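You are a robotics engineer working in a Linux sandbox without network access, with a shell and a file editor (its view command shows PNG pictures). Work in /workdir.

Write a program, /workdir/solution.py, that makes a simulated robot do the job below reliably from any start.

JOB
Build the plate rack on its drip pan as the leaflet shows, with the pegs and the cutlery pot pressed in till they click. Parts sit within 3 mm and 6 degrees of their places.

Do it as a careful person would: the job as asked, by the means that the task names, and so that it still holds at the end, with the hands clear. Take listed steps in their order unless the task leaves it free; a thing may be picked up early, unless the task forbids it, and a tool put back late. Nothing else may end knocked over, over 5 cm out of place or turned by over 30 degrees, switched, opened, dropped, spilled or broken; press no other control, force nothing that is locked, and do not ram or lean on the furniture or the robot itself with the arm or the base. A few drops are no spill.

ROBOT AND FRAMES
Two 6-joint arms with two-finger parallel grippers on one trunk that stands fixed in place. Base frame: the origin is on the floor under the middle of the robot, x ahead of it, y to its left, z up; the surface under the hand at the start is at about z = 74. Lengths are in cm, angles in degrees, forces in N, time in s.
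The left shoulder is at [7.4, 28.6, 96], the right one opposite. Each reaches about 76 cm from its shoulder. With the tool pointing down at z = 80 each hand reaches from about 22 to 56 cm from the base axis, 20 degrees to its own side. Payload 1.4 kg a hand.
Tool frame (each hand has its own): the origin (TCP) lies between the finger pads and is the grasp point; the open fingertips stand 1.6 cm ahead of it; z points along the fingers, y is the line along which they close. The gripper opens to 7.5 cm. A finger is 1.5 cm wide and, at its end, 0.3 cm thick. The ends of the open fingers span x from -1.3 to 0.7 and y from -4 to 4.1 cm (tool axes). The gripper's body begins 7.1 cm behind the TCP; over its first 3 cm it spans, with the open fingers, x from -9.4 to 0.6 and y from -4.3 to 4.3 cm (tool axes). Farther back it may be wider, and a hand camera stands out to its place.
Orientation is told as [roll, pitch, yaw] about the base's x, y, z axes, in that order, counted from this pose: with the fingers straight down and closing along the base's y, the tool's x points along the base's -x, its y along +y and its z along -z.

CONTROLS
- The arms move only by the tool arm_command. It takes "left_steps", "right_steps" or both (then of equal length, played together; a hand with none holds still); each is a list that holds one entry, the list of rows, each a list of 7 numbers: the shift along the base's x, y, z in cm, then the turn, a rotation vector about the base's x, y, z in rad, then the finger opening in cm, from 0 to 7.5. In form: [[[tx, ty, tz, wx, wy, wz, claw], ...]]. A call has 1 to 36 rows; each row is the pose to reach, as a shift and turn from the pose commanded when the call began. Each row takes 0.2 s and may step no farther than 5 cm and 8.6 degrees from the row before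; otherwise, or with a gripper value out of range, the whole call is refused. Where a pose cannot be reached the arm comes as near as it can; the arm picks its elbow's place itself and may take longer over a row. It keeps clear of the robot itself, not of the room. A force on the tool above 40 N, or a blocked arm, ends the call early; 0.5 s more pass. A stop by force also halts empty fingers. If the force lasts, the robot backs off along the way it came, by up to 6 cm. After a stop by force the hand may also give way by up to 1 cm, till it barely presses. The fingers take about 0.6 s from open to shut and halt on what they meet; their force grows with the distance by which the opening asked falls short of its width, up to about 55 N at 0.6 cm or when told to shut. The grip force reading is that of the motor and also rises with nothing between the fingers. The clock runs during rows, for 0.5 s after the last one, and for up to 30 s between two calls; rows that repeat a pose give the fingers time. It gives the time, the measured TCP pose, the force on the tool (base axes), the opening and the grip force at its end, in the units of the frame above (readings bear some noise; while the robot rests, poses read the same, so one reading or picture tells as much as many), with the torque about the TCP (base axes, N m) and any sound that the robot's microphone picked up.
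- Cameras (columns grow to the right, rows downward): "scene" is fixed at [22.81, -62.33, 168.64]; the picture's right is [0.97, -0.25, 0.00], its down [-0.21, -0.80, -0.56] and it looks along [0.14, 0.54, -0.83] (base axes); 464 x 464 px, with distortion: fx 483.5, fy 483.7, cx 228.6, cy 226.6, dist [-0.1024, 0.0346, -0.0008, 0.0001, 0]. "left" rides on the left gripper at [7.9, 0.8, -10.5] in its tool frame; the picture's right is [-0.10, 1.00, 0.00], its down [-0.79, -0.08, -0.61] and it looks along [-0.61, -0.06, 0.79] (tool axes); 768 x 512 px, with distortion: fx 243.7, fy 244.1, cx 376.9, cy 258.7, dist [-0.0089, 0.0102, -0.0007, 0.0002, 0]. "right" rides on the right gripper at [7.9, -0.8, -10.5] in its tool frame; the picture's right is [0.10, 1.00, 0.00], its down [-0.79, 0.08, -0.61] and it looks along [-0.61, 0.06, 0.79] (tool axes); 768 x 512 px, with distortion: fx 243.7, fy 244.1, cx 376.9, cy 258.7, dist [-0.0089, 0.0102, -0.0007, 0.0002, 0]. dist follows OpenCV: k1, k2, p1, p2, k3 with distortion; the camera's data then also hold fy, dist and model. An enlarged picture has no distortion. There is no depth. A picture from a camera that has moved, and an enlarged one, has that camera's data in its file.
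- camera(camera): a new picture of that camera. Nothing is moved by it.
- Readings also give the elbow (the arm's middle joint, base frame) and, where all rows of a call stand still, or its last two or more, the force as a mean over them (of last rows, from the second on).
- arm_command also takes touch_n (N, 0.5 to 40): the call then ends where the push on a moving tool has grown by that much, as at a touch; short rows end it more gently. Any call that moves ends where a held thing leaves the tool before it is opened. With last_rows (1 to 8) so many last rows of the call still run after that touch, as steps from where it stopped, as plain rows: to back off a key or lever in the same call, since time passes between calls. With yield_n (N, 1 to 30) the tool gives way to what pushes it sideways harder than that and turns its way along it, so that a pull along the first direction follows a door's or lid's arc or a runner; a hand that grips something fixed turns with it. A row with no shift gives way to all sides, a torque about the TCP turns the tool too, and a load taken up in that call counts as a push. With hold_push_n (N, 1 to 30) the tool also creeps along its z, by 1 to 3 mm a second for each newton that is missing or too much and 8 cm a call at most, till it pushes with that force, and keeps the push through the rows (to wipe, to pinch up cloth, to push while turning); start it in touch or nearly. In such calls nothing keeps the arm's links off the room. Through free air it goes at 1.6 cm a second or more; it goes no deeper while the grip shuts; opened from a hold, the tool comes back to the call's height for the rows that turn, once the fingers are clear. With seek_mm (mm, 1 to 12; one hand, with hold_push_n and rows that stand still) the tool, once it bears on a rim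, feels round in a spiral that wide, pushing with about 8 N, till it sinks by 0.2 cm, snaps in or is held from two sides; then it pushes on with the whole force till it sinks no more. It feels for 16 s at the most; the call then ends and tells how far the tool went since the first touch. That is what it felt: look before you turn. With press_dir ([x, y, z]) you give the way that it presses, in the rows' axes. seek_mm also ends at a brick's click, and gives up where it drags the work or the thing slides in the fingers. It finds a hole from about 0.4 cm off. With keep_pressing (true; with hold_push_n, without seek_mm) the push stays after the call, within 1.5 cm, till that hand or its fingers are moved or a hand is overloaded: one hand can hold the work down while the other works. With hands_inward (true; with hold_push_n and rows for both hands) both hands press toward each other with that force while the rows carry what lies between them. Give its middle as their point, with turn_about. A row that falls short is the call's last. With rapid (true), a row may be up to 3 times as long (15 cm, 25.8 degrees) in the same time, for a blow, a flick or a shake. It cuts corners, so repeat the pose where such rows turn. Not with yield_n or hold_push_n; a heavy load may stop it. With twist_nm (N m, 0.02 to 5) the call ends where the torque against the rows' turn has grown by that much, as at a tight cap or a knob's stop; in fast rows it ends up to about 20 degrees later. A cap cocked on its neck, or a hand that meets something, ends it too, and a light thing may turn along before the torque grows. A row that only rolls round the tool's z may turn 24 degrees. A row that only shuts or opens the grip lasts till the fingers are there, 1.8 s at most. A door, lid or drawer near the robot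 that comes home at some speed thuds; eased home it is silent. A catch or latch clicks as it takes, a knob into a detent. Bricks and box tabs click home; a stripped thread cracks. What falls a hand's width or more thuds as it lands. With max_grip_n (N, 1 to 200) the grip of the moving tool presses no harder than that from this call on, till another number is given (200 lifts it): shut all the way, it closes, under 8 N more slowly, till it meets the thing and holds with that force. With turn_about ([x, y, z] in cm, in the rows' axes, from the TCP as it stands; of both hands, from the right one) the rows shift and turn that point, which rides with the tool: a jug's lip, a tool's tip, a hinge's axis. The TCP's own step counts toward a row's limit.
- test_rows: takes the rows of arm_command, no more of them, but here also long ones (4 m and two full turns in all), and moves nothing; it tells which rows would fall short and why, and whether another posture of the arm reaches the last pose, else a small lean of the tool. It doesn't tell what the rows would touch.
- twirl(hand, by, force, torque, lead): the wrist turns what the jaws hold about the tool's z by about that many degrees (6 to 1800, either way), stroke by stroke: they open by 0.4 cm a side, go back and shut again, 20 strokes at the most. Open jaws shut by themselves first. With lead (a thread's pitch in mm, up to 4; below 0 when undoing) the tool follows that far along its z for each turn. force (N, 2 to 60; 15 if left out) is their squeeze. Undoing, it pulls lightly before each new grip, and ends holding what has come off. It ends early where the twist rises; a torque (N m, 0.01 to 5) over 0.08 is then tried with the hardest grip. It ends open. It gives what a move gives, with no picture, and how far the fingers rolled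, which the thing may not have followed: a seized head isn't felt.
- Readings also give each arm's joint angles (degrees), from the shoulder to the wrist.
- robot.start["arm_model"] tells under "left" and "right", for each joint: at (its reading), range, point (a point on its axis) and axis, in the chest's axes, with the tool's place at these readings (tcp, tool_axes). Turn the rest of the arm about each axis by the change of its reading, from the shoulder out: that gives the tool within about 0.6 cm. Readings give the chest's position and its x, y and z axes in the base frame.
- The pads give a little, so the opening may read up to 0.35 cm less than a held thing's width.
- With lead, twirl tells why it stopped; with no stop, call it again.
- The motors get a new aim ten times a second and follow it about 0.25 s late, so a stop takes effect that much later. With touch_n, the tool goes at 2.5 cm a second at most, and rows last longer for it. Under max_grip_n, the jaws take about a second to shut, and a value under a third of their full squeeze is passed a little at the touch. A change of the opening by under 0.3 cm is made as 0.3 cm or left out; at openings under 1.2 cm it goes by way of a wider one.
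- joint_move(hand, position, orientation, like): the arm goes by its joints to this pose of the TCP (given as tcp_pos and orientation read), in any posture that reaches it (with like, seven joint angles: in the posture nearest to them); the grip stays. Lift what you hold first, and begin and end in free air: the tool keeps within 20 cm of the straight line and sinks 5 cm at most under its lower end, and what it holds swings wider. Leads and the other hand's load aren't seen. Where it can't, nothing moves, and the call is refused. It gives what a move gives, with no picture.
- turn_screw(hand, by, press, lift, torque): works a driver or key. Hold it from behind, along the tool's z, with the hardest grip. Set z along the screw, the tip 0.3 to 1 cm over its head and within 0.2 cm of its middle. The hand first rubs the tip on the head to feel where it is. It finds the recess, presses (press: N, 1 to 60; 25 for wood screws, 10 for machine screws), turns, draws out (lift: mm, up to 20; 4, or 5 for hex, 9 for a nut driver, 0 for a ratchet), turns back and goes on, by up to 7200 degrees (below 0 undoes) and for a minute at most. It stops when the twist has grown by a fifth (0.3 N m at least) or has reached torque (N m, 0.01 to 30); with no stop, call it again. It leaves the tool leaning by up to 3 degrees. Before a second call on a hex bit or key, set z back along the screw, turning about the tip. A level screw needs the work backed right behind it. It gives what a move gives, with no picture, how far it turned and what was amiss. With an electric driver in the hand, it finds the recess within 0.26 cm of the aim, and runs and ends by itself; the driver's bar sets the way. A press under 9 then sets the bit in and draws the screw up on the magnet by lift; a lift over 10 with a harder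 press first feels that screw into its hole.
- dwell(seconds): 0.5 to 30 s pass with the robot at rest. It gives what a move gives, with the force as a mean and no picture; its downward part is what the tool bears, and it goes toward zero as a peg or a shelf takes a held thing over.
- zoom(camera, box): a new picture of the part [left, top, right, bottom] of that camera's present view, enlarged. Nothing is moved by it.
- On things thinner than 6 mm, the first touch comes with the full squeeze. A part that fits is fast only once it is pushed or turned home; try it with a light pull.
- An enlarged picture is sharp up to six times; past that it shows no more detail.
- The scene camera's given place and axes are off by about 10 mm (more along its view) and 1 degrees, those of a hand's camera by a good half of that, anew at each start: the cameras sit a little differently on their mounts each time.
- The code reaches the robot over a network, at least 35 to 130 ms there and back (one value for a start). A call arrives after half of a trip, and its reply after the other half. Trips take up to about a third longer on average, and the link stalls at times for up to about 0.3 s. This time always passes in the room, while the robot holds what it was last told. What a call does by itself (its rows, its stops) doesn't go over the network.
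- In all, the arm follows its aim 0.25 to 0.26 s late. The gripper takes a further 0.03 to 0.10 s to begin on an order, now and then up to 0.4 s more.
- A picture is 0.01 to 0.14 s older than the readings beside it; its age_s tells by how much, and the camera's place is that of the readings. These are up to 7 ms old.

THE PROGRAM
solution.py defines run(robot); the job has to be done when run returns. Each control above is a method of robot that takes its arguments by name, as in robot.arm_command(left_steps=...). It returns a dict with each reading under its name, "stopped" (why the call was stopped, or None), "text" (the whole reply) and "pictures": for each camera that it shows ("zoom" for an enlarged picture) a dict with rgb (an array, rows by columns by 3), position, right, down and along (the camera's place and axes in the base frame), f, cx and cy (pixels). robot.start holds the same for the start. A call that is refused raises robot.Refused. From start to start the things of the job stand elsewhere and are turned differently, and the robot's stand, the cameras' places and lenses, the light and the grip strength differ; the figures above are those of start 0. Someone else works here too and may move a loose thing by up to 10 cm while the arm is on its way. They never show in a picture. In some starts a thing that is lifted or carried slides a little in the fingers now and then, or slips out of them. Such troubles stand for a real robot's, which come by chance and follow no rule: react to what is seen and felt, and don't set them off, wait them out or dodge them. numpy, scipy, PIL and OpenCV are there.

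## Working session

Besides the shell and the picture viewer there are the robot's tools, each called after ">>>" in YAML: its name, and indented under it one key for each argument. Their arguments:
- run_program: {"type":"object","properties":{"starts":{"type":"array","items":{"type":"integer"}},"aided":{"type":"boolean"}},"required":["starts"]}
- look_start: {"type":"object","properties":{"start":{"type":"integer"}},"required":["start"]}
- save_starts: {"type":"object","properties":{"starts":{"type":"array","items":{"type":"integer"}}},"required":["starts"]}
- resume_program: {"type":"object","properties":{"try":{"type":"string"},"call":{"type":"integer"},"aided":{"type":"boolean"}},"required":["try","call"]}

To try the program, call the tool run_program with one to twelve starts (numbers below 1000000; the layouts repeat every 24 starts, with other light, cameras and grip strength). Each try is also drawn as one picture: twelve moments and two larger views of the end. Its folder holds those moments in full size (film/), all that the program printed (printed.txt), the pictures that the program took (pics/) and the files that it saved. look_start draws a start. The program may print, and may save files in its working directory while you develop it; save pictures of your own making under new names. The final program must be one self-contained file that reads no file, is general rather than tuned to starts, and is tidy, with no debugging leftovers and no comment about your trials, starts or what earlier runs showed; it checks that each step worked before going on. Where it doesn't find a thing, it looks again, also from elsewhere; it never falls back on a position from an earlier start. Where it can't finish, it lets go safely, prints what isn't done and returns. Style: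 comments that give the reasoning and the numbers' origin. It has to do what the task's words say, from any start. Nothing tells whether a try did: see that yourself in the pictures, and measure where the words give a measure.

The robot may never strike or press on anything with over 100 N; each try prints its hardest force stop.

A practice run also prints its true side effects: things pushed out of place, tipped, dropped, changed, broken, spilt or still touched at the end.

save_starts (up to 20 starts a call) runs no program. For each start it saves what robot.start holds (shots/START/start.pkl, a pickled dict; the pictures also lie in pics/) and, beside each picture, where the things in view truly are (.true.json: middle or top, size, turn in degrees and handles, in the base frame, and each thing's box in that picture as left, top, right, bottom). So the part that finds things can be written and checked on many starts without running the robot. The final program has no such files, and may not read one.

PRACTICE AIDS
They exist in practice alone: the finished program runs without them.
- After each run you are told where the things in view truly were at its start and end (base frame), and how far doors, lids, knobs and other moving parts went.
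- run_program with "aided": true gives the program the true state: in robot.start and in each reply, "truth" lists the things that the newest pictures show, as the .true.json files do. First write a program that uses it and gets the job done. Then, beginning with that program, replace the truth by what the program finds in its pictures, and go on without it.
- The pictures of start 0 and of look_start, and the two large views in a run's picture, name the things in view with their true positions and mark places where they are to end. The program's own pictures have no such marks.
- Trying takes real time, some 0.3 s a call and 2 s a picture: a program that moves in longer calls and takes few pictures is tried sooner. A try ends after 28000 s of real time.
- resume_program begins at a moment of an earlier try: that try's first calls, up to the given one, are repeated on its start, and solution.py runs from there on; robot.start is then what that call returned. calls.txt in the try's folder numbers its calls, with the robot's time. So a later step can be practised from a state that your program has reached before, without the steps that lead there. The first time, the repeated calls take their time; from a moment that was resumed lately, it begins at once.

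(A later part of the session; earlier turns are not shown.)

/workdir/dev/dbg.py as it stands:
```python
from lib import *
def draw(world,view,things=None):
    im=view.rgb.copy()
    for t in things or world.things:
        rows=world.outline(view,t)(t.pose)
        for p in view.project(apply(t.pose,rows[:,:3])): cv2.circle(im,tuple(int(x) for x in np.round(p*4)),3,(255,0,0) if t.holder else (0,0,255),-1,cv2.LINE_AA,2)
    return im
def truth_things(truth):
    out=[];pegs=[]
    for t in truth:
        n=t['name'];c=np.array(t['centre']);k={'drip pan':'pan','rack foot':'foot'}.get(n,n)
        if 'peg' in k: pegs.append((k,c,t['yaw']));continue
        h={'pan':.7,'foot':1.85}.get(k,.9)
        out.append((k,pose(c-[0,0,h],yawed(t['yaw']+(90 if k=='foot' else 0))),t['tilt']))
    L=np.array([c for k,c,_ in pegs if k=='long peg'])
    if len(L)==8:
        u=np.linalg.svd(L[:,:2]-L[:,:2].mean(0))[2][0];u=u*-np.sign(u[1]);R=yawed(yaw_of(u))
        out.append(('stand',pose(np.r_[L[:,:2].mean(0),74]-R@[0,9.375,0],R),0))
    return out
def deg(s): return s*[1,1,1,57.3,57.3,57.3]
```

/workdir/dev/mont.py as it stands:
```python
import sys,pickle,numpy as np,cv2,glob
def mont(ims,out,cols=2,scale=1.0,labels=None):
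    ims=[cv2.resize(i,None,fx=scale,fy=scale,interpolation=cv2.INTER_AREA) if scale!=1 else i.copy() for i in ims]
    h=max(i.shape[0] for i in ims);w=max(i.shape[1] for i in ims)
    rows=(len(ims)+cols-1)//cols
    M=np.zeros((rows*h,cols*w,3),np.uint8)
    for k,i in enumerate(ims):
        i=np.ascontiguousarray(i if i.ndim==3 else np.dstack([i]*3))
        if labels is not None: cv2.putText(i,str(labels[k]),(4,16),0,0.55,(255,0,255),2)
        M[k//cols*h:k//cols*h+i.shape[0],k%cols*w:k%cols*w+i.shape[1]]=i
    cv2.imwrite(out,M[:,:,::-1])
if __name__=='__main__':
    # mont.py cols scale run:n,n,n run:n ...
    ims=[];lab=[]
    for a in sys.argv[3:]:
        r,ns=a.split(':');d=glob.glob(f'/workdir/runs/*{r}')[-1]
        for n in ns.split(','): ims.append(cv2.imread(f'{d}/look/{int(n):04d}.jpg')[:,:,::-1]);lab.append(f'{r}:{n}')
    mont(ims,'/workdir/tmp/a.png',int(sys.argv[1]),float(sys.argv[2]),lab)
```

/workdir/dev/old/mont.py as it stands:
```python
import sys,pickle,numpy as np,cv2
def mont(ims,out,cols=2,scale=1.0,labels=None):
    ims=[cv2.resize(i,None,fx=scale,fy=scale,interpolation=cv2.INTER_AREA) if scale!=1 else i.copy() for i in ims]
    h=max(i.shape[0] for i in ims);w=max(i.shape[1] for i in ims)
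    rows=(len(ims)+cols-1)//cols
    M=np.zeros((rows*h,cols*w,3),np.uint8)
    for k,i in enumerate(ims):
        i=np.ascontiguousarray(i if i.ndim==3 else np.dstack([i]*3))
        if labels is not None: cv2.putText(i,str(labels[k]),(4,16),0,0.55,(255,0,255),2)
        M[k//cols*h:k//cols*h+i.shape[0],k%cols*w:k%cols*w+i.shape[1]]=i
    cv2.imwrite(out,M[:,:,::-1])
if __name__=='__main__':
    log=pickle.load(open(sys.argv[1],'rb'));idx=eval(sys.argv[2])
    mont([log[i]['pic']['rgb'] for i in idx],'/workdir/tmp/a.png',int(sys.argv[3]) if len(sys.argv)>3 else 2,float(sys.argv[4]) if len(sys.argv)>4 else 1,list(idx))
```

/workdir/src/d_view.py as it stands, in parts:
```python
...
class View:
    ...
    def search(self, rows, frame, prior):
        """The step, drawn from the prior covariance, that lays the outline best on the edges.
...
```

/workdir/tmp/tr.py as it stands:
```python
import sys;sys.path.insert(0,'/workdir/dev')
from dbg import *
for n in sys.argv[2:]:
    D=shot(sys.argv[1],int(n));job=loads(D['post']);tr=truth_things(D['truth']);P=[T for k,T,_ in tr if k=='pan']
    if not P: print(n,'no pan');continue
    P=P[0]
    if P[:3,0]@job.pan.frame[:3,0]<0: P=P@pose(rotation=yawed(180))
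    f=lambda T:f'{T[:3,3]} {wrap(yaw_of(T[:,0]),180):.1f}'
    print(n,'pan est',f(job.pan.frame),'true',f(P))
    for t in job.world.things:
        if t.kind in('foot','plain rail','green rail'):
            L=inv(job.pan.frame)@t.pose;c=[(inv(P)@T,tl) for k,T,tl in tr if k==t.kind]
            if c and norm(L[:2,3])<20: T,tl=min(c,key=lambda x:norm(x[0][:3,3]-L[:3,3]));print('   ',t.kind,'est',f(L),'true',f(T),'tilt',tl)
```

```bash
cd /workdir; cat dev/hooks.py; cat dev/build.py
```

```text
# ======================================================================= development hooks
import os, re, copy, traceback, pickle, time, io
np.set_printoptions(precision=2, suppress=True, linewidth=170)
LOG = open('log.txt', 'w'); CALLS = []
def say(*a): print(*a, file=LOG, flush=True)
def deg(s): return s * [1, 1, 1, 57.3, 57.3, 57.3]
class Tap:
    def __init__(s, r, n=0): s.r = r; s.start = r.start; s.Refused = r.Refused; s.n = n; s.truth = r.start.get('truth'); s.t = 0; s.dropping = False; s.drops = 0; s.dice = np.random.default_rng(int(r.start['pictures']['left']['rgb'].sum()))
    def __getattr__(s, name):
        def call(**k):
            rows = next(iter(k.values()))[0] if name == 'arm_command' else []
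            if s.dropping and len(rows) > 7 and rows[0][6] == 0:
                key = next(iter(k)); at = int(s.dice.integers(1, min(len(rows) - 3, 9))); s.dropping = False; s.drops += 1
                s.r.arm_command(**{key: [[r[:6] + [0.0 if i < at else s.drop_width] for i, r in enumerate(rows[:at + 3])]]}); s.n += 1
                out = s.r.arm_command(**{key: [[[0.0] * 7]]}); s.n += 1; out['stopped'] = f'forced drop in row {at}'; say(f'  [{s.n}] FORCED DROP row {at}')
                return out
            out = getattr(s.r, name)(**k); s.n += 1; s.truth = out.get('truth') or s.truth; s.t = out.get('t', s.t)
            CALLS.append((name, k, {a: b for a, b in out.items() if a != 'pictures'}))
            for p in (out.get('pictures') or {}).values(): s.pic = p
            snd = [l for l in out['text'].split('\n') if re.search('sound|heard|click|thud|short|slid|slip|reach', l)]
            if out.get('stopped') or snd: say(f'  [{s.n}] STOP/SOUND', out.get('stopped'), snd)
            return out
        return call
class Pk(pickle.Pickler):
    def persistent_id(s, o):
        if isinstance(o, Tap): return ('tap',)
        if isinstance(o, View): return ('view',)
        if isinstance(o, type) and globals().get(o.__name__) is o and o.__module__ == Thing.__module__: return ('class', o.__name__)
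        if isinstance(o, Shape):
            for k, v in SHAPES.items():
                if v is o: return ('shape', k)
def dumps(o):
    f = io.BytesIO(); Pk(f, 2).dump(o); return f.getvalue()
def loads(b, robot=None):
    class U(pickle.Unpickler):
        def persistent_load(s, p): return {'tap': lambda: robot, 'view': lambda: None, 'class': lambda: globals()[p[1]], 'shape': lambda: SHAPES[p[1]]}[p[0]]()
    return U(io.BytesIO(b)).load()
def draw(world, view, things=None):
    im = view.rgb.copy()
    for t in things or world.things:
        rows = world.outline(view, t)(t.pose)
        for p in view.project(apply(t.pose, rows[:, :3])): cv2.circle(im, tuple(int(x) for x in np.round(p * 4)), 3, (255, 0, 0) if t.holder else (0, 0, 255), -1, cv2.LINE_AA, 2)
    return im
def brief(x):
    if isinstance(x, Arm): return x.side
    if isinstance(x, Thing): return x.kind
    if isinstance(x, Place): return x.name
    if isinstance(x, np.ndarray) and x.shape == (4, 4): return f'{x[:3, 3].round(1)}z{x[:3, 2].round(2)}'
    if isinstance(x, tuple): return '(' + ' '.join(map(brief, x)) + ')'
    if isinstance(x, (dict, list)): return '..'
    return str(x)
def install(tap):
    os.makedirs('look', exist_ok=True); os.makedirs('snap', exist_ok=True); look = Bench.look; see = World.see; line = []
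    def see2(self, thing, view, astray=None, riders=(), firm=False):
        ok = see(self, thing, view, astray, riders, firm); f = thing.last_fit
        if f: line.append(f'{"RK" if riders else thing.kind[:2]}{"*" if thing.holder else ""}{"+" if ok else "-"}{f.support*100:.0f}/{f.marks*100:.0f}:{norm(f.step[:3]):.2f}{"!" if f.surprise > GATE else ""}')
        return ok
    def look2(self, arm, *a, **k):
        del line[:]; pre = dumps(self); out = look(self, arm, *a, **k); n = tap.n
        say(f'  [{n}] look {arm.side[0]}', ' '.join(line))
        cv2.imwrite(f'look/{n:04d}.jpg', draw(self.world, self.view)[:, :, ::-1], [1, 88])
        pic = dict(tap.pic); pic['rgb'] = cv2.imencode('.jpg', pic['rgb'], [1, 96])[1]
        pickle.dump(dict(pre=pre, post=dumps(self), pic=pic, side=arm.side, truth=tap.truth, args=dumps((a, k))), open(f'look/{n:04d}.pkl', 'wb'))
        return out
    Bench.look = look2; World.see = see2
    def trace(cls, name, snap=False, after=None):
        old = getattr(cls, name)
        def new(self, *a, **k):
            name in ('line_up', 'lower', 'press', 'back_off', 'accept') or say(f'[{tap.n}] t{tap.t:.0f} {name}', *map(brief, a)); t0 = time.process_time()
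            if snap:
                open(f'snap/{tap.n:04d}_{name}.pkl', 'wb').write(dumps(self)); pickle.dump(CALLS, open('calls.pkl', 'wb'))
            out = old(self, *a, **k); dt = time.process_time() - t0
            if out is not None or after: say(f'   {name} ->', brief(out), after(self, *a) if after else '', f'cpu {dt:.0f}' if dt > 5 else '')
            return out
        setattr(cls, name, new)
    off = lambda self, place, thing, *a: str(self.offsets(place, thing).round(2).tolist()) + f' tilt {angle_between(thing.pose[:3, 2], UP):.1f} F {thing.holder.force if thing.holder else ""}'
    trace(Job, 'fetch', True); trace(Job, 'fit', True, off); trace(Job, 'choose'); trace(Job, 'secure_pot', True); trace(Job, 'overlook'); trace(Job, 'post_witness', False, lambda self, place, thing: brief(self.other(thing.holder).tool)); trace(Job, 'recover', True); trace(Job, 'inspect', True); trace(Bench, 'set_down', True); trace(Bench, 'lose'); trace(Bench, 'survey', True)
    trace(Bench, 'pick', False, lambda self, arm, thing, grasp: f'inhand {deg(gap(inv(thing.frame), grasp))} w {arm.width}')
    trace(Bench, 'pass_over', True, lambda self, thing, m, grasp: f'inhand {deg(gap(inv(thing.frame), grasp))} w {thing.holder.width}')
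    for name in 'line_up', 'lower', 'press', 'back_off', 'accept': trace(Job, name, False, off)
    push = Arm.push
    def push2(self, tool, force, through):
        push(self, tool, force, through); say(f'  [{tap.n}] push {force} miss {deg(gap(self.tool, tool))} F {self.force}')
    Arm.push = push2
    steer = Arm.steer
    def steer2(self, tool, free=True):
        m0 = gap(self.tool, tool)[:3]; steer(self, tool, free)
        if not self.load.any(): say(f'  [{tap.n}] steer{"" if free else "*"} {m0} -> {gap(self.tool, tool)[:3]} F {self.force} play {np.degrees(self.errors[6]):.2f}')
    Arm.steer = steer2
    swap = World.swap_if_better
    def swap2(self, thing, view, l):
        out = swap(self, thing, view, l)
        if out: say('  SWAPPED', thing.kind, brief(thing.frame))
        return out
    World.swap_if_better = swap2
    recover = Job.recover; tap.troubles = 0
    def recover2(self, *a, **k):
        tap.troubles += 1
        if tap.troubles > OPT.get('troubles', 99) or time.time() > T0 + 60 * OPT.get('minutes', 999): raise KeyboardInterrupt
        return recover(self, *a, **k)
    Job.recover = recover2
    fetch = Job.fetch
    def fetch2(self, place):
        if time.time() > T0 + 60 * OPT.get('minutes', 999): raise KeyboardInterrupt
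        return fetch(self, place)
    Job.fetch = fetch2
    pick = Bench.pick
    def pick2(self, arm, thing, grasp):
        tap.dropping = False; pick(self, arm, thing, grasp)
        odds = OPT.get('drop', 0) * (2 if thing.kind == 'pot' else 1) * (not thing.given_up)
        tap.dropping = tap.drops < OPT.get('drops', 3) and tap.dice.random() < odds / 100; tap.drop_width = min(7.5, arm.width + 2.5)
    Bench.pick = pick2
    places = leaflet_places
    globals()['leaflet_places'] = lambda *a: [p for p in places(*a) if not p.pressed or re.search(OPT.get('only', ''), p.name)]
    old_find = find
    def find2(world, thing, views, solids):
        t0 = time.process_time(); ok = old_find(world, thing, views, solids); say('  find', thing.kind, ok, brief(thing.frame), f'yaw {yaw_of(thing.frame[:, 0]):.0f}' if ok else '', f'cpu {time.process_time() - t0:.0f}'); return ok
    globals()['find'] = find2
real_run = run; T0 = time.time()
def run(robot):
    RESUME = OPT.get('resume'); tap = Tap(robot, int(os.path.basename(RESUME)[:4]) if RESUME else 0); install(tap)
    try:
        if RESUME:
            job = loads(open(RESUME, 'rb').read(), tap); Job.__new__ = lambda cls, *a: job if a else object.__new__(cls); Job.__init__ = lambda *a: None
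            if job.places: Job.plan = lambda self: None
        real_run(tap)
    except BaseException:
        say(traceback.format_exc()); print(traceback.format_exc()[-500:])
    pickle.dump(CALLS, open('calls.pkl', 'wb')); print('end', tap.n, 'calls', round(tap.t), 's', round((time.time() - T0) / 60), 'min')
import sys,glob
src=''.join(open(f).read() for f in sorted(glob.glob('/workdir/src/[a-z]_*.py')))
mode=sys.argv[1];opt=dict(a.split('=',1) for a in sys.argv[2:]);opt={k:int(v) if v.isdigit() else v for k,v in opt.items()}
if 'resume' in opt: opt['resume']=glob.glob('/workdir/'+opt['resume'])[0]
if mode!='final':
    src+=open('/workdir/dev/hooks.py').read()+f'OPT={opt!r}\n'
open('/workdir/solution.py','w').write(src);compile(src,'s','exec');print(mode,len(src.splitlines()),'lines',opt)
```

```bash
cd /workdir; export OMP_NUM_THREADS=1 OPENBLAS_NUM_THREADS=1; python tmp/tr.py 024_start82 84 86 90 92 96 99 105 107 115 117 127 130; dev/lg 024_start82 130 260 | grep -v "steer\|look" | cut -c1-200
```

```text
84 pan est [40.53 -4.35 74.04] 86.3 true [41.3 -4.3 74. ] 87.0
    foot est [-12.    -0.04   1.31] 89.8 true [-12.01  -0.03   1.35] -90.0 tilt 0
86 pan est [40.53 -4.35 74.04] 86.3 true [41.3 -4.3 74. ] 87.0
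    foot est [-12.01  -0.18   1.03] -89.9 true [-12.01  -0.13   1.05] -90.0 tilt 0
90 pan est [40.49 -4.37 74.04] 86.3 true [41.3 -4.3 74. ] 87.0
    foot est [-11.95  -0.01   1.41] -89.7 true [-11.92  -0.02   1.45] -90.0 tilt 0
92 pan est [40.49 -4.37 74.04] 86.2 true [41.3 -4.3 74. ] 87.0
    foot est [-11.94  -0.02   1.05] -89.7 true [-11.92  -0.02   1.05] -90.0 tilt 1
96 pan est [40.49 -4.36 74.03] 86.2 true [41.3 -4.3 74. ] 87.0
    foot est [-12.12   0.     1.45] -89.7 true [-12.12   0.07   1.45] -90.0 tilt 1
99 pan est [40.5  -4.35 74.03] 86.2 true [41.3 -4.3 74. ] 87.0
    foot est [-12.12   0.17   0.86] -89.8 true [-12.13   0.17   0.85] -90.0 tilt 1
105 pan est [40.51 -4.35 74.03] 86.1 true [41.3 -4.3 74. ] 87.0
    foot est [-11.81   0.06   1.53] 90.0 true [-11.82   0.08   1.55] -90.0 tilt 1
107 pan est [40.51 -4.35 74.03] 86.2 true [41.3 -4.3 74. ] 87.0
    foot est [-11.92  -0.01   1.03] -89.9 true [-11.92   0.08   0.95] -90.0 tilt 0
115 pan est [40.54 -4.36 74.03] 86.1 true [41.3 -4.3 74. ] 87.0
    foot est [-11.94   0.23   1.57] 90.0 true [-11.94   0.38   1.55] -90.0 tilt 0
117 pan est [40.53 -4.35 74.03] 86.1 true [41.3 -4.3 74. ] 87.0
    foot est [-11.98   0.25   0.85] 89.7 true [-11.93   0.28   0.85] -90.0 tilt 1
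127 pan est [40.51 -4.34 74.03] 86.2 true [41.3 -4.3 74. ] 87.0
    foot est [-11.98  -0.14   1.52] 89.9 true [-12.01  -0.13   1.45] -90.0 tilt 1
130 pan est [40.51 -4.34 74.03] 86.1 true [41.3 -4.3 74. ] 87.0
    foot est [-12.01  -0.3    0.75] 90.0 true [-12.01  -0.13   0.65] -90.0 tilt 2
   lower -> False [[-0.29, 0.03, 0.65], [-0.3, 0.02, 0.05]] tilt 2.2 F [-3.3  2.1  9.9] 
   back_off -> None [[-0.35, 0.06, 1.25], [-0.36, 0.02, 0.66]] tilt 2.1 F [ 3.4 -1.1 -2.4] 
   line_up -> None [[-0.08, -0.01, 1.04], [-0.08, -0.05, 0.97]] tilt 0.4 F [ 2.9 -1.4 -1.5] 
   lower -> False [[0.11, -0.09, 0.61], [0.12, -0.03, 0.63]] tilt 0.2 F [ 2.8 -2.   6.8] 
   back_off -> None [[0.15, -0.15, 0.88], [0.16, -0.06, 0.85]] tilt 0.3 F [ 4.2 -2.2 -2.1] 
   line_up -> None [[0.23, 0.21, 1.04], [0.23, 0.24, 1.09]] tilt 0.2 F [ 2.9 -1.8 -2. ] 
   lower -> False [[0.19, 0.21, 0.65], [0.19, 0.26, 0.65]] tilt 0.1 F [-1.5  1.3  5.2] 
   back_off -> None [[0.13, 0.22, 0.96], [0.14, 0.24, 1.06]] tilt 0.4 F [ 1.2 -0.6 -2. ] 
   line_up -> None [[-0.08, -0.26, 1.02], [-0.08, -0.23, 1.05]] tilt 0.1 F [-0.4  0.7 -0.5] 
   lower -> False [[-0.18, -0.19, 0.64], [-0.18, -0.15, 0.6]] tilt 0.1 F [0.7 0.1 9. ] 
   back_off -> None [[-0.24, -0.19, 0.86], [-0.23, -0.09, 0.88]] tilt 0.2 F [-0.9  1.  -2.3] 
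   line_up -> None [[0.12, -0.22, 1.09], [0.13, -0.14, 1.01]] tilt 0.3 F [-1.4  0.1  0.6] 
   lower -> False [[0.1, -0.2, 0.62], [0.11, -0.15, 0.62]] tilt 0.1 F [1.4 1.4 9.2] 
   back_off -> None [[0.1, -0.23, 0.78], [0.11, -0.16, 0.88]] tilt 0.4 F [ 3.7 -2.2 -2.1] 
   line_up -> None [[-0.1, 0.25, 1.03], [-0.1, 0.24, 1.13]] tilt 0.4 F [ 0.  -0.7 -2.1] 
   lower -> False [[-0.07, 0.14, 0.68], [-0.07, 0.15, 0.66]] tilt 0.2 F [-3.   1.7  5.5] 
   back_off -> None [[0.02, 0.08, 0.82], [0.02, 0.07, 0.96]] tilt 0.6 F [ 0.7 -1.  -2. ] 
[181] t209 recover the left foot does not go in
[182] t210 fetch left foot
   fetch -> foot  
[182] t210 fit left foot foot
   line_up -> None [[-0.07, 0.05, 1.17], [-0.07, -0.03, 1.09]] tilt 0.3 F [0.1 1.1 0.9] 
   lower -> False [[-0.02, -0.02, 0.31], [-0.03, -0.11, 0.47]] tilt 0.6 F [ 0.2 -0.4 12.7] 
   back_off -> None [[-0.1, 0.02, 0.75], [-0.11, -0.08, 1.01]] tilt 0.9 F [-1.4 -0.1 -2.1] 
   line_up -> None [[0.04, -0.07, 1.03], [0.05, -0.01, 1.1]] tilt 0.3 F [-0.7 -0.2 -0.1] 
   lower -> True [[-0.04, -0.02, 0.12], [-0.04, -0.05, 0.0]] tilt 0.4 F [-3.7  2.4 10.5] 
   accept -> None [[-0.01, -0.04, 0.02], [-0.01, -0.05, -0.02]] tilt 0.2 F  
   fit -> None [[-0.01, -0.04, 0.02], [-0.01, -0.05, -0.02]] tilt 0.2 F  
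[208] t241 fetch right foot
[208] t241 choose right foot
   choose -> (right foot [0.  0.  2.2]z[ 0.5   0.   -0.87])  
[208] t241 pick right foot [0.  0.  2.2]z[ 0.5   0.   -0.87]
   pick -> None inhand [0.15 0.01 0.07 0.72 0.04 0.03] w 2.35 
   fetch -> foot  
[217] t252 fit right foot foot
   line_up -> None [[-0.03, -0.01, 0.96], [-0.03, 0.03, 1.0]] tilt 0.2 F [-1.  -0.4  0.5] 
   lower -> True [[0.12, -0.01, -0.04], [0.12, -0.0, -0.02]] tilt 0.2 F [-5.2 -1.6 11.7] 
   accept -> None [[0.1, 0.05, -0.01], [0.1, 0.09, -0.01]] tilt 0.1 F  
   fit -> None [[0.1, 0.05, -0.01], [0.1, 0.09, -0.01]] tilt 0.1 F  
[231] t268 fetch back rail
[231] t268 choose back rail
   choose -> (left plain rail [0.  0.  2.2]z[ 0.5   0.   -0.87])  
[231] t268 pick left plain rail [0.  0.  2.2]z[ 0.5   0.   -0.87]
   pick -> None inhand [ 0.02  0.   -0.07  0.57  0.01 -0.16] w 2.72 
   fetch -> plain rail  
[240] t282 fit back rail plain rail
   line_up -> None [[0.03, -0.02, 1.77], [-0.04, -0.02, 1.71]] tilt 0.2 F [ 2.5 -1.9  0.1] 
   lower -> True [[0.12, -0.19, 0.04], [0.05, -0.18, 0.04]] tilt 0.5 F [-3.3  2.8  6.6] 
   accept -> None [[0.11, -0.12, 0.03], [0.03, -0.11, -0.0]] tilt 0.1 F  
   fit -> None [[0.11, -0.12, 0.03], [0.03, -0.11, -0.0]] tilt 0.1 F  
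[259] t304 fetch middle rail
[259] t304 choose middle rail
   choose -> (left plain rail [0.  0.  2.2]z[ 0.17  0.   -0.98])  
[259] t304 pick left plain rail [0.  0.  2.2]z[ 0.17  0.   -0.98]
```

```bash
cd /workdir; python dev/mont.py 2 1 024_start82:84,86,99,130
```

```text
(no output)
```

View /workdir/tmp/a.png

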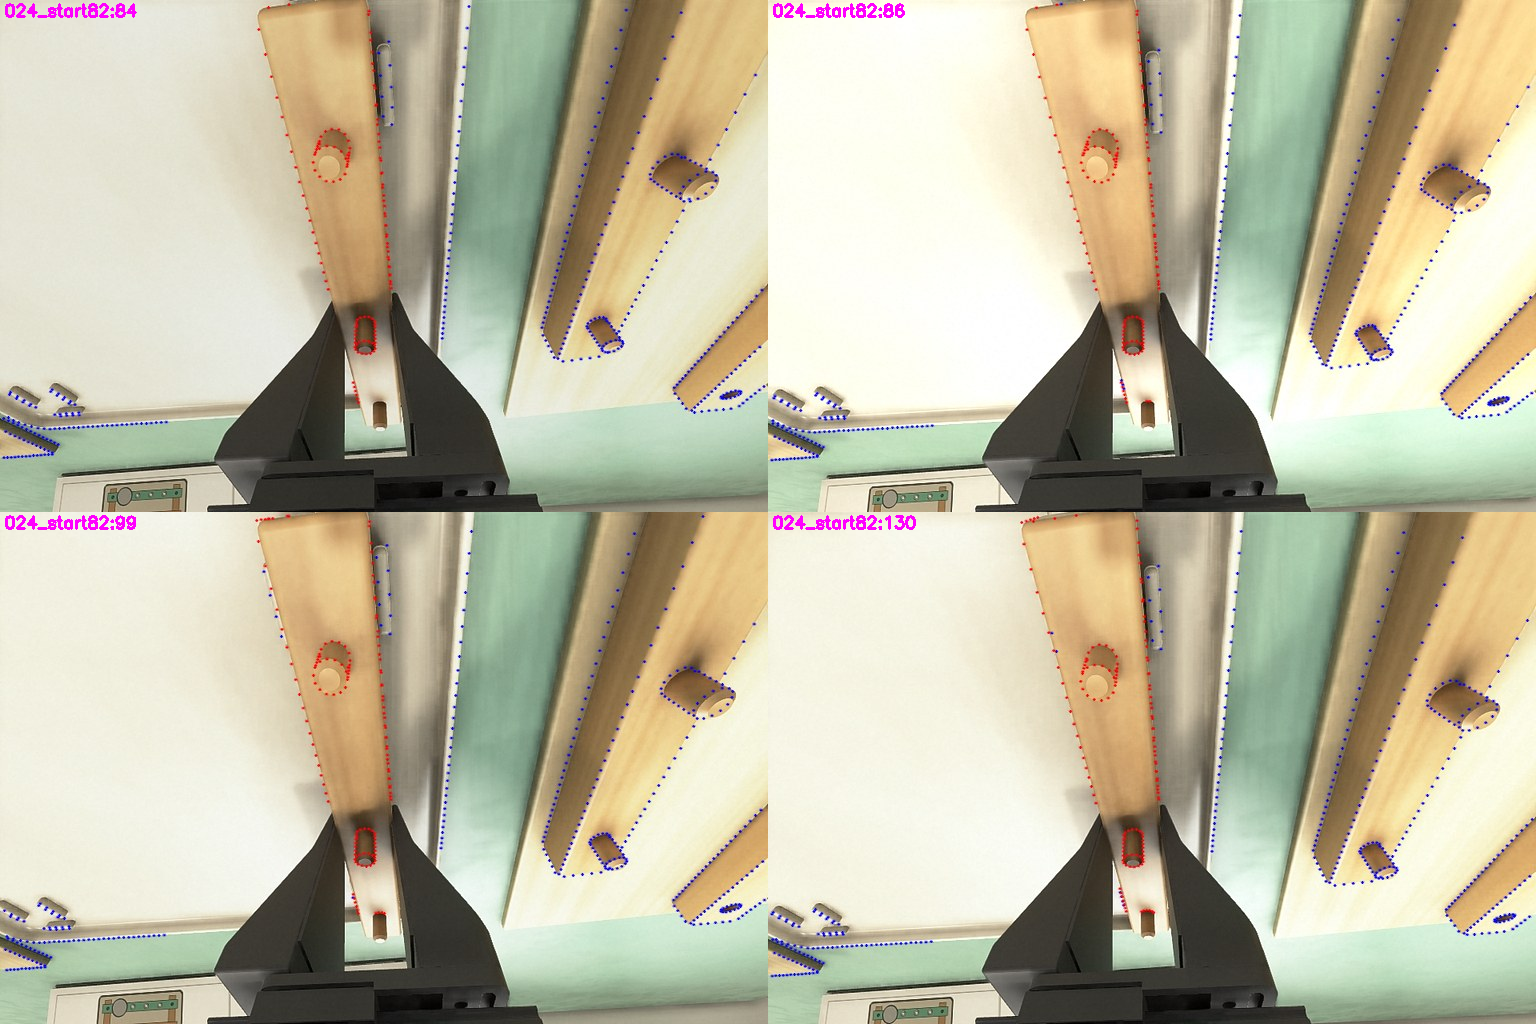

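```bash
cd /workdir; cat > tmp/footstat.py <<'E'
import glob,re,ast,numpy as np,sys
rows=[]
for f in sorted(glob.glob('runs/02[0-9]_*/log.txt')+glob.glob('runs/01[7-9]_*/log.txt')):
    cur=None;n=0;steers=[]
    for l in open(f):
        m=re.search(r'\] t\d+ fit (.*)',l)
        if m: cur=m.group(1);n=0
        if 'line_up ->' in l: up=ast.literal_eval(re.search(r'(\[\[.*\]\])',l).group(1));steers=[]
        if 'steer*' in l: steers.append(l)
        if cur and sys.argv[1] in cur and 'lower ->' in l:
            o=ast.literal_eval(re.search(r'(\[\[.*\]\])',l).group(1));F=re.search(r'F \[(.*)\]',l).group(1).split()
            n+=1;rows.append((f[5:16],cur[:10],n,'True' in l,np.array(up),np.array(o),float(F[2]),len(steers)))
print(len(rows),'lowers; first ok',np.mean([r[3] for r in rows if r[2]==1]),sum(r[2]==1 for r in rows))
for r in rows:
    if not r[3] and '82' not in r[0]: print(r[0],r[1],r[2],r[3],r[4][:,:2].ravel(),r[5].ravel(),r[6],r[7])
ok=np.array([r[5][:,:2].ravel() for r in rows if r[3]]);print('ok sd',ok.std(0),'F',np.percentile([r[6] for r in rows if r[3]],[10,50,90]),np.bincount([r[7] for r in rows if r[3]]))
E
python tmp/footstat.py foot
```

```text
109 lowers; first ok 0.8082191780821918 73
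021_start30 left foot  1 False [0.   0.05 0.   0.04] [ 0.21 -0.05  0.29  0.21 -0.04  0.46] 8.3 2
022_start26 left foot  1 False [-0.   -0.   -0.    0.01] [ 0.27 -0.06  0.2   0.27 -0.07  0.49] 10.7 2
022_start26 left foot  1 False [0.04 0.03 0.04 0.01] [ 0.41 -0.04  0.18  0.41 -0.1   0.52] 12.3 2
022_start30 right foot 1 False [ 0.08 -0.04  0.09  0.01] [ 0.07 -0.    0.37  0.07  0.    0.52] 7.4 2
022_start34 right foot 1 False [-0.06  0.1  -0.06  0.15] [ 0.07 -0.11  0.62  0.07 -0.07  0.68] 0.5 1
022_start34 right foot 2 False [ 0.03 -0.05  0.04  0.04] [ 0.09 -0.04  0.63  0.09 -0.03  0.72] -0.6 1
022_start34 right foot 3 False [-0.    0.25 -0.    0.24] [0.07 0.15 0.65 0.06 0.13 0.16] 5.7 2
022_start34 right foot 4 False [ 0.02 -0.24  0.02 -0.2 ] [ 0.05 -0.23  0.56  0.05 -0.18  0.56] 7.2 2
023_start31 right foot 1 False [ 0.01  0.06 -0.02  0.06] [ 0.53 -0.14  0.56  0.46 -0.13  0.58] 3.7 2
023_start35 left foot  1 False [ 0.01 -0.16 -0.   -0.14] [ 0.   -0.15  1.09  0.   -0.13  1.41] 26.5 1
023_start35 left foot  2 False [ 0.84 -0.24  0.83 -0.2 ] [0.78 0.   0.31 0.77 0.07 0.74] 34.3 2
023_start50 right foot 1 False [ 0.09 -0.07  0.09 -0.  ] [ 0.03 -0.09  0.63  0.03  0.04  0.1 ] 5.8 2
023_start50 right foot 2 False [-0.02 -0.03 -0.02 -0.04] [ 0.15 -0.04  0.24  0.14 -0.08  0.55] 7.3 2
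023_start50 right foot 3 False [0.07 0.2  0.07 0.17] [0.03 0.16 0.64 0.02 0.09 0.08] 6.2 2
023_start50 right foot 4 False [ 0.06 -0.23  0.06 -0.18] [ 0.14 -0.27  0.54  0.14 -0.2   0.6 ] 7.6 1
023_start50 right foot 5 False [0.09 0.07 0.09 0.05] [ 0.3  -0.09  0.51  0.3  -0.1   0.6 ] 7.1 2
023_start50 right foot 6 False [-0.16  0.09 -0.16  0.04] [-0.08 -0.06  0.43 -0.08 -0.16  0.57] 6.0 2
024_start77 right foot 1 False [-0.05  0.03 -0.05  0.04] [-0.02  0.05  0.49 -0.03  0.08 -0.01] 13.6 2
024_start78 right foot 1 False [ 0.06 -0.05  0.06 -0.01] [-0.05  0.05  0.45 -0.04  0.1   0.22] 3.8 2
024_start78 right foot 2 False [-0.05 -0.03 -0.05 -0.01] [ 0.17 -0.19  0.54  0.17 -0.18  0.6 ] 4.8 2
024_start79 right foot 1 False [-0.1   0.02 -0.09  0.02] [ 0.09 -0.13  0.51  0.05 -0.13  0.22] 4.2 2
024_start79 right foot 2 False [-0.01 -0.09  0.02 -0.09] [ 0.42 -0.06  0.55  0.35 -0.05  0.58] 2.1 2
024_start79 right foot 3 False [0.04 0.22 0.01 0.23] [0.1  0.31 0.07 0.17 0.3  0.57] 5.7 3
024_start79 right foot 4 False [-0.04 -0.07 -0.1  -0.07] [ 0.05 -0.29  0.55  0.07 -0.3   0.09] 6.0 2
024_start79 right foot 5 False [0.17 0.01 0.14 0.01] [ 0.73 -0.2   0.56  0.65 -0.19  0.57] 3.3 2
024_start83 left foot  1 False [-0.04 -0.07 -0.04 -0.06] [0.   0.05 0.52 0.   0.09 0.56] 12.6 1
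ok sd [0.07657206 0.05605103 0.08148225 0.06563985] F [ 5.   8.6 12.9] [ 0  0 14 57]
```

```bash
cd /workdir; grep -n "not seated" runs/024_start73/log.txt; dev/lg 024_start73 66 125 | cut -c1-170; echo; dev/lg 024_start83 70 110 | cut -c1-170
```

```text
65:[66] t120 recover the left foot is not seated
  [66] look l pa+47/52:0.07 st+69/60:0.01 fo+67/62:0.14 fo+71/71:0.03 po+64/55:0.03
   overlook -> ..  
[66] t120 recover the left foot is not seated
[67] t123 fetch left foot
[67] t123 choose left foot
   choose -> (left foot [ 4.  -0.   2.2]z[ 0.17 -0.   -0.98])  
[67] t123 pick left foot [ 4.  -0.   2.2]z[ 0.17 -0.   -0.98]
  [69] look l pa+69/76:0.04 st+75/60:0.00 pl+82/76:0.04 pl+79/74:0.02 fo+74/62:0.06 fo+68/62:0.01
  [71] look l pa+62/69:0.08 st+83/78:0.02 pl+80/80:0.10 pl+80/82:0.04 fo+69/64:0.06 fo+74/68:0.04
  [74] look l pa+76/81:0.03 st+73/61:0.01 pl+79/62:0.07 pl+76/73:0.04 fo+66/64:0.02 fo*+77/70:0.12
   pick -> None inhand [ 0.03 -0.    0.2  -0.25 -0.55 -0.02] w 2.31 
   fetch -> foot  
[74] t130 fit left foot foot
  [76] look l pa+77/82:0.05 st+78/63:0.03 pl+81/72:0.03 pl+80/76:0.01 fo+68/63:0.01 fo*+74/65:0.02
  [78] look l pa+53/55:0.10 st+72/61:0.04 pl+69/71:0.03 pl+74/71:0.01 fo+74/70:0.04 fo*+74/70:0.01
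  [79] steer [0.01 0.03 0.37] -> [-0.02 -0.03  0.12] F [-0.5  0.1  1.3] play 0.14
  [80] look l pa+63/65:0.05 st+75/63:0.02 pl+76/70:0.03 pl+80/77:0.02 fo+74/68:0.02 fo*+74/69:0.01
   line_up -> None [[-0.04, -0.0, 1.08], [-0.04, 0.01, 1.11]] tilt 0.1 F [-0.5  0.1  1.3] 
  [81] steer* [-0.04  0.01  1.05] -> [-0.12  0.04  0.  ] F [-2.  -1.3  1.1] play -0.13
  [82] steer* [-0.12  0.04  0.33] -> [-0.13  0.04  0.21] F [ 0.6 -0.4  7.1] play -0.07
  [83] steer* [-0.13  0.04  0.54] -> [-0.19  0.05  0.49] F [-1.7  0.1 13.2] play -0.11
  [84] look l pa+59/60:0.16 st+78/67:0.07 pl+73/67:0.05 pl+77/80:0.03 fo+76/69:0.02 fo*+74/69:0.02
   lower -> True [[-0.13, 0.05, 0.05], [-0.13, 0.06, -0.01]] tilt 0.3 F [-1.7  0.1 13.2] 
  [85] steer* [0. 0. 0.] -> [ 0.05 -0.    0.11] F [-2.9  0.9  2.7] play -0.06
  [88] look l pa+64/71:0.06 st+75/63:0.03 pl+82/79:0.04 pl+78/73:0.02 fo+78/66:0.10 fo+68/64:0.01
   accept -> None [[-0.07, 0.01, 0.0], [-0.07, 0.04, -0.02]] tilt 0.1 F  
   fit -> None [[-0.07, 0.01, 0.0], [-0.07, 0.04, -0.02]] tilt 0.1 F  
[88] t144 fetch right foot
[88] t144 choose right foot
   choose -> (left foot [0.  0.  2.2]z[ 0.17  0.   -0.98])  
[88] t144 pick left foot [0.  0.  2.2]z[ 0.17  0.   -0.98]
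  [90] look l RK+44/36:0.14 fo+66/65:0.06 pa+39/41:0.10 gr+70/70:0.12 pl+65/66:0.04 pl+67/69:0.03 fo+49/53:0.01
  [92] look l RK-38/30:0.07 gr+74/76:0.08 pl+78/82:0.02 pl+72/80:0.02 fo+57/58:0.02
  [93] steer [0.07 0.09 0.19] -> [-0.17 -0.03 -0.07] F [ 1.1  0.3 -0.3] play -0.13
  [94] steer [-0.17 -0.03 -0.07] -> [-0.06  0.01 -0.02] F [-1.   0.3 -1.3] play 0.03
  [97] look l RK+40/33:0.05 fo+62/63:0.13 pa-32/30:0.03 gr+74/80:0.09 pl+76/77:0.02 pl+76/82:0.02 fo*+63/63:0.06
   pick -> None inhand [-0.12 -0.01 -0.05  0.03  0.69  0.01] w 2.33 
   fetch -> foot  
[97] t155 fit right foot foot
  [99] look l RK+52/51:0.08 fo+71/66:0.04 pa+43/45:0.08 st+59/54:0.09 po+59/30:0.05 fo*+58/46:0.01
  [101] look l RK+52/57:0.10 fo+72/72:0.01 pa+57/60:0.09 st+60/59:0.07 po+64/36:0.04 fo*+63/55:0.01
  [102] steer [-0.02  0.05  0.23] -> [ 0.06 -0.04  0.01] F [-1.   0.9 -0.3] play 0.14
  [103] look l RK+55/60:0.05 fo+80/80:0.04 pa+56/60:0.02 st+60/58:0.05 po+66/39:0.03 fo*+65/60:0.01
   line_up -> None [[0.07, -0.04, 0.98], [0.07, 0.02, 1.0]] tilt 0.2 F [-1.   0.9 -0.3] 
  [104] steer* [ 0.07 -0.01  0.94] -> [-0.06 -0.12  0.07] F [ 0.6  0.1 -0.5] play 0.14
  [105] steer* [-0.06 -0.12  0.4 ] -> [-0.05 -0.09  0.21] F [-0.9  0.8  1.7] play -0.14
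  [106] steer* [-0.05 -0.09  0.54] -> [-0.04 -0.06  0.44] F [ 0.  -0.6 11.5] play -0.14
  [107] look l RK+46/49:0.10 pa+48/50:0.02 st+61/60:0.09 po+65/35:0.02 fo*+67/62:0.01
   lower -> True [[-0.02, -0.08, -0.12], [-0.02, -0.08, -0.04]] tilt 0.3 F [ 0.  -0.6 11.5] 
  [108] steer* [0. 0. 0.] -> [ 0.01 -0.02  0.09] F [ 3.1 -1.1  4.2] play 0.12
  [111] look l RK+51/51:0.20 fo+75/61:0.05 pa+47/52:0.05 st+59/54:0.05 fo+75/72:0.08 po+66/31:0.03
   accept -> None [[-0.04, -0.08, -0.02], [-0.04, -0.09, -0.03]] tilt 0.0 F  
   fit -> None [[-0.04, -0.08, -0.02], [-0.04, -0.09, -0.03]] tilt 0.0 F  
[111] t173 fetch back rail
[111] t173 choose back rail
   choose -> (left plain rail [0.  0.  2.2]z[ 0.17  0.   -0.98])  
[111] t173 pick left plain rail [0.  0.  2.2]z[ 0.17  0.   -0.98]
  [113] look l RK+49/37:0.05 fo+72/63:0.14 pa+45/44:0.06 gr+75/81:0.07 pl+78/84:0.04 pl+72/80:0.03
  [115] look l RK-31/11:0.07 gr+76/82:0.08 pl+78/89:0.04 pl+75/89:0.01
  [116] steer [-0.12  0.11  0.36] -> [-0.07 -0.11  0.03] F [-2.1 -0.8  0.2] play 0.14
  [119] look l RK-41/33:0.16 gr+78/82:0.13 pl+80/87:0.03 pl*+79/89:0.08
   pick -> None inhand [-0.05 -0.01  0.02  0.29 -0.47 -0.17] w 2.73 
   fetch -> plain rail  
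[119] t183 fit back rail plain rail
  [121] FORCED DROP row 4
[121] t183 recover the left arm stopped: forced drop in row 4
[121] t183 lose plain rail
[123] t190 survey
  [125] look l RK+60/55:0.09 fo+67/56:0.04 fo+71/61:0.01 pa+54/57:0.07 st+68/58:0.04 po+66/53:0.01

  [70] look l pa+65/74:0.12 st+64/53:0.03 po+69/77:0.01
  [72] look l pa+56/65:0.15 st+61/48:0.03 gr+82/80:0.03 pl+73/78:0.01 pl+66/75:0.07 fo+60/67:0.02
  [74] look l pa+53/63:0.09 st+62/48:0.04 gr+79/80:0.02 pl+74/75:0.01 pl+64/76:0.06 fo+44/40:0.04
  [76] look l pa+63/77:0.08 st+73/61:0.06 gr+71/77:0.07 pl+60/74:0.05 fo+41/39:0.01
  [78] look l pa+61/73:0.10 st+59/40:0.11 gr+80/79:0.09 pl+62/75:0.02 pl+72/76:0.05 fo+60/50:0.07
  [80] look l gr+77/76:0.07 pl+72/78:0.02 pl+59/74:0.07 fo+56/57:0.10
  [82] look l pa+60/74:0.07 gr+74/70:0.05 pl+75/75:0.02 pl+66/80:0.02 fo+35/42:0.02
  [85] look r pa+59/68:0.06 st+67/56:0.05 fo-33/29:0.04 po+66/71:0.04
  [87] look r pa+57/70:0.17 st+68/56:0.03 pl+81/78:0.04 pl+71/84:0.03 fo+52/41:0.02 po+64/59:0.02
  [89] look r pa+62/70:0.13 st+73/49:0.02 pl+73/84:0.02 fo+56/45:0.05
  [91] look r pa+67/76:0.09 st+72/59:0.01 po+69/69:0.02
  [93] look r pa+65/79:0.18 st+71/60:0.05 po+69/77:0.01
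  [95] look r pa+72/85:0.03 st+74/64:0.07 po+69/67:0.02
  [97] look r pa+67/78:0.09 st+70/58:0.04 po+55/48:0.04
  [99] look r st+71/62:0.05
  [101] look r st+65/60:0.14 po+63/50:0.04
   survey -> ..  
  find foot True [58.  59.6 73.8]z[-0.01 -0.03  1.  ] yaw 176 cpu 8
[101] t165 fetch left foot
[101] t165 choose left foot
   choose -> (left foot [ 4.  -0.   2.2]z[-0.5   0.   -0.87])  
[101] t165 pick left foot [ 4.  -0.   2.2]z[-0.5   0.   -0.87]
  [104] look l gr+77/83:0.13 pl+74/82:0.03 pl+77/83:0.04 fo+57/63:0.26
  [105] steer [-0.38  0.41  0.17] -> [0.15 0.11 0.07] F [-3.6 -2.6  0.1] play 0.14
  [107] look l gr+79/90:0.19 pl+81/83:0.04 pl+73/72:0.06 fo+56/63:0.18
  [108] steer [-0.03 -0.15 -0.17] -> [0.23 0.09 0.04] F [0.5 0.6 0.2] play 0.00
  [109] steer [0.23 0.09 0.04] -> [-0.02 -0.11 -0.23] F [ 2.7  1.4 -0.2] play -0.01
```

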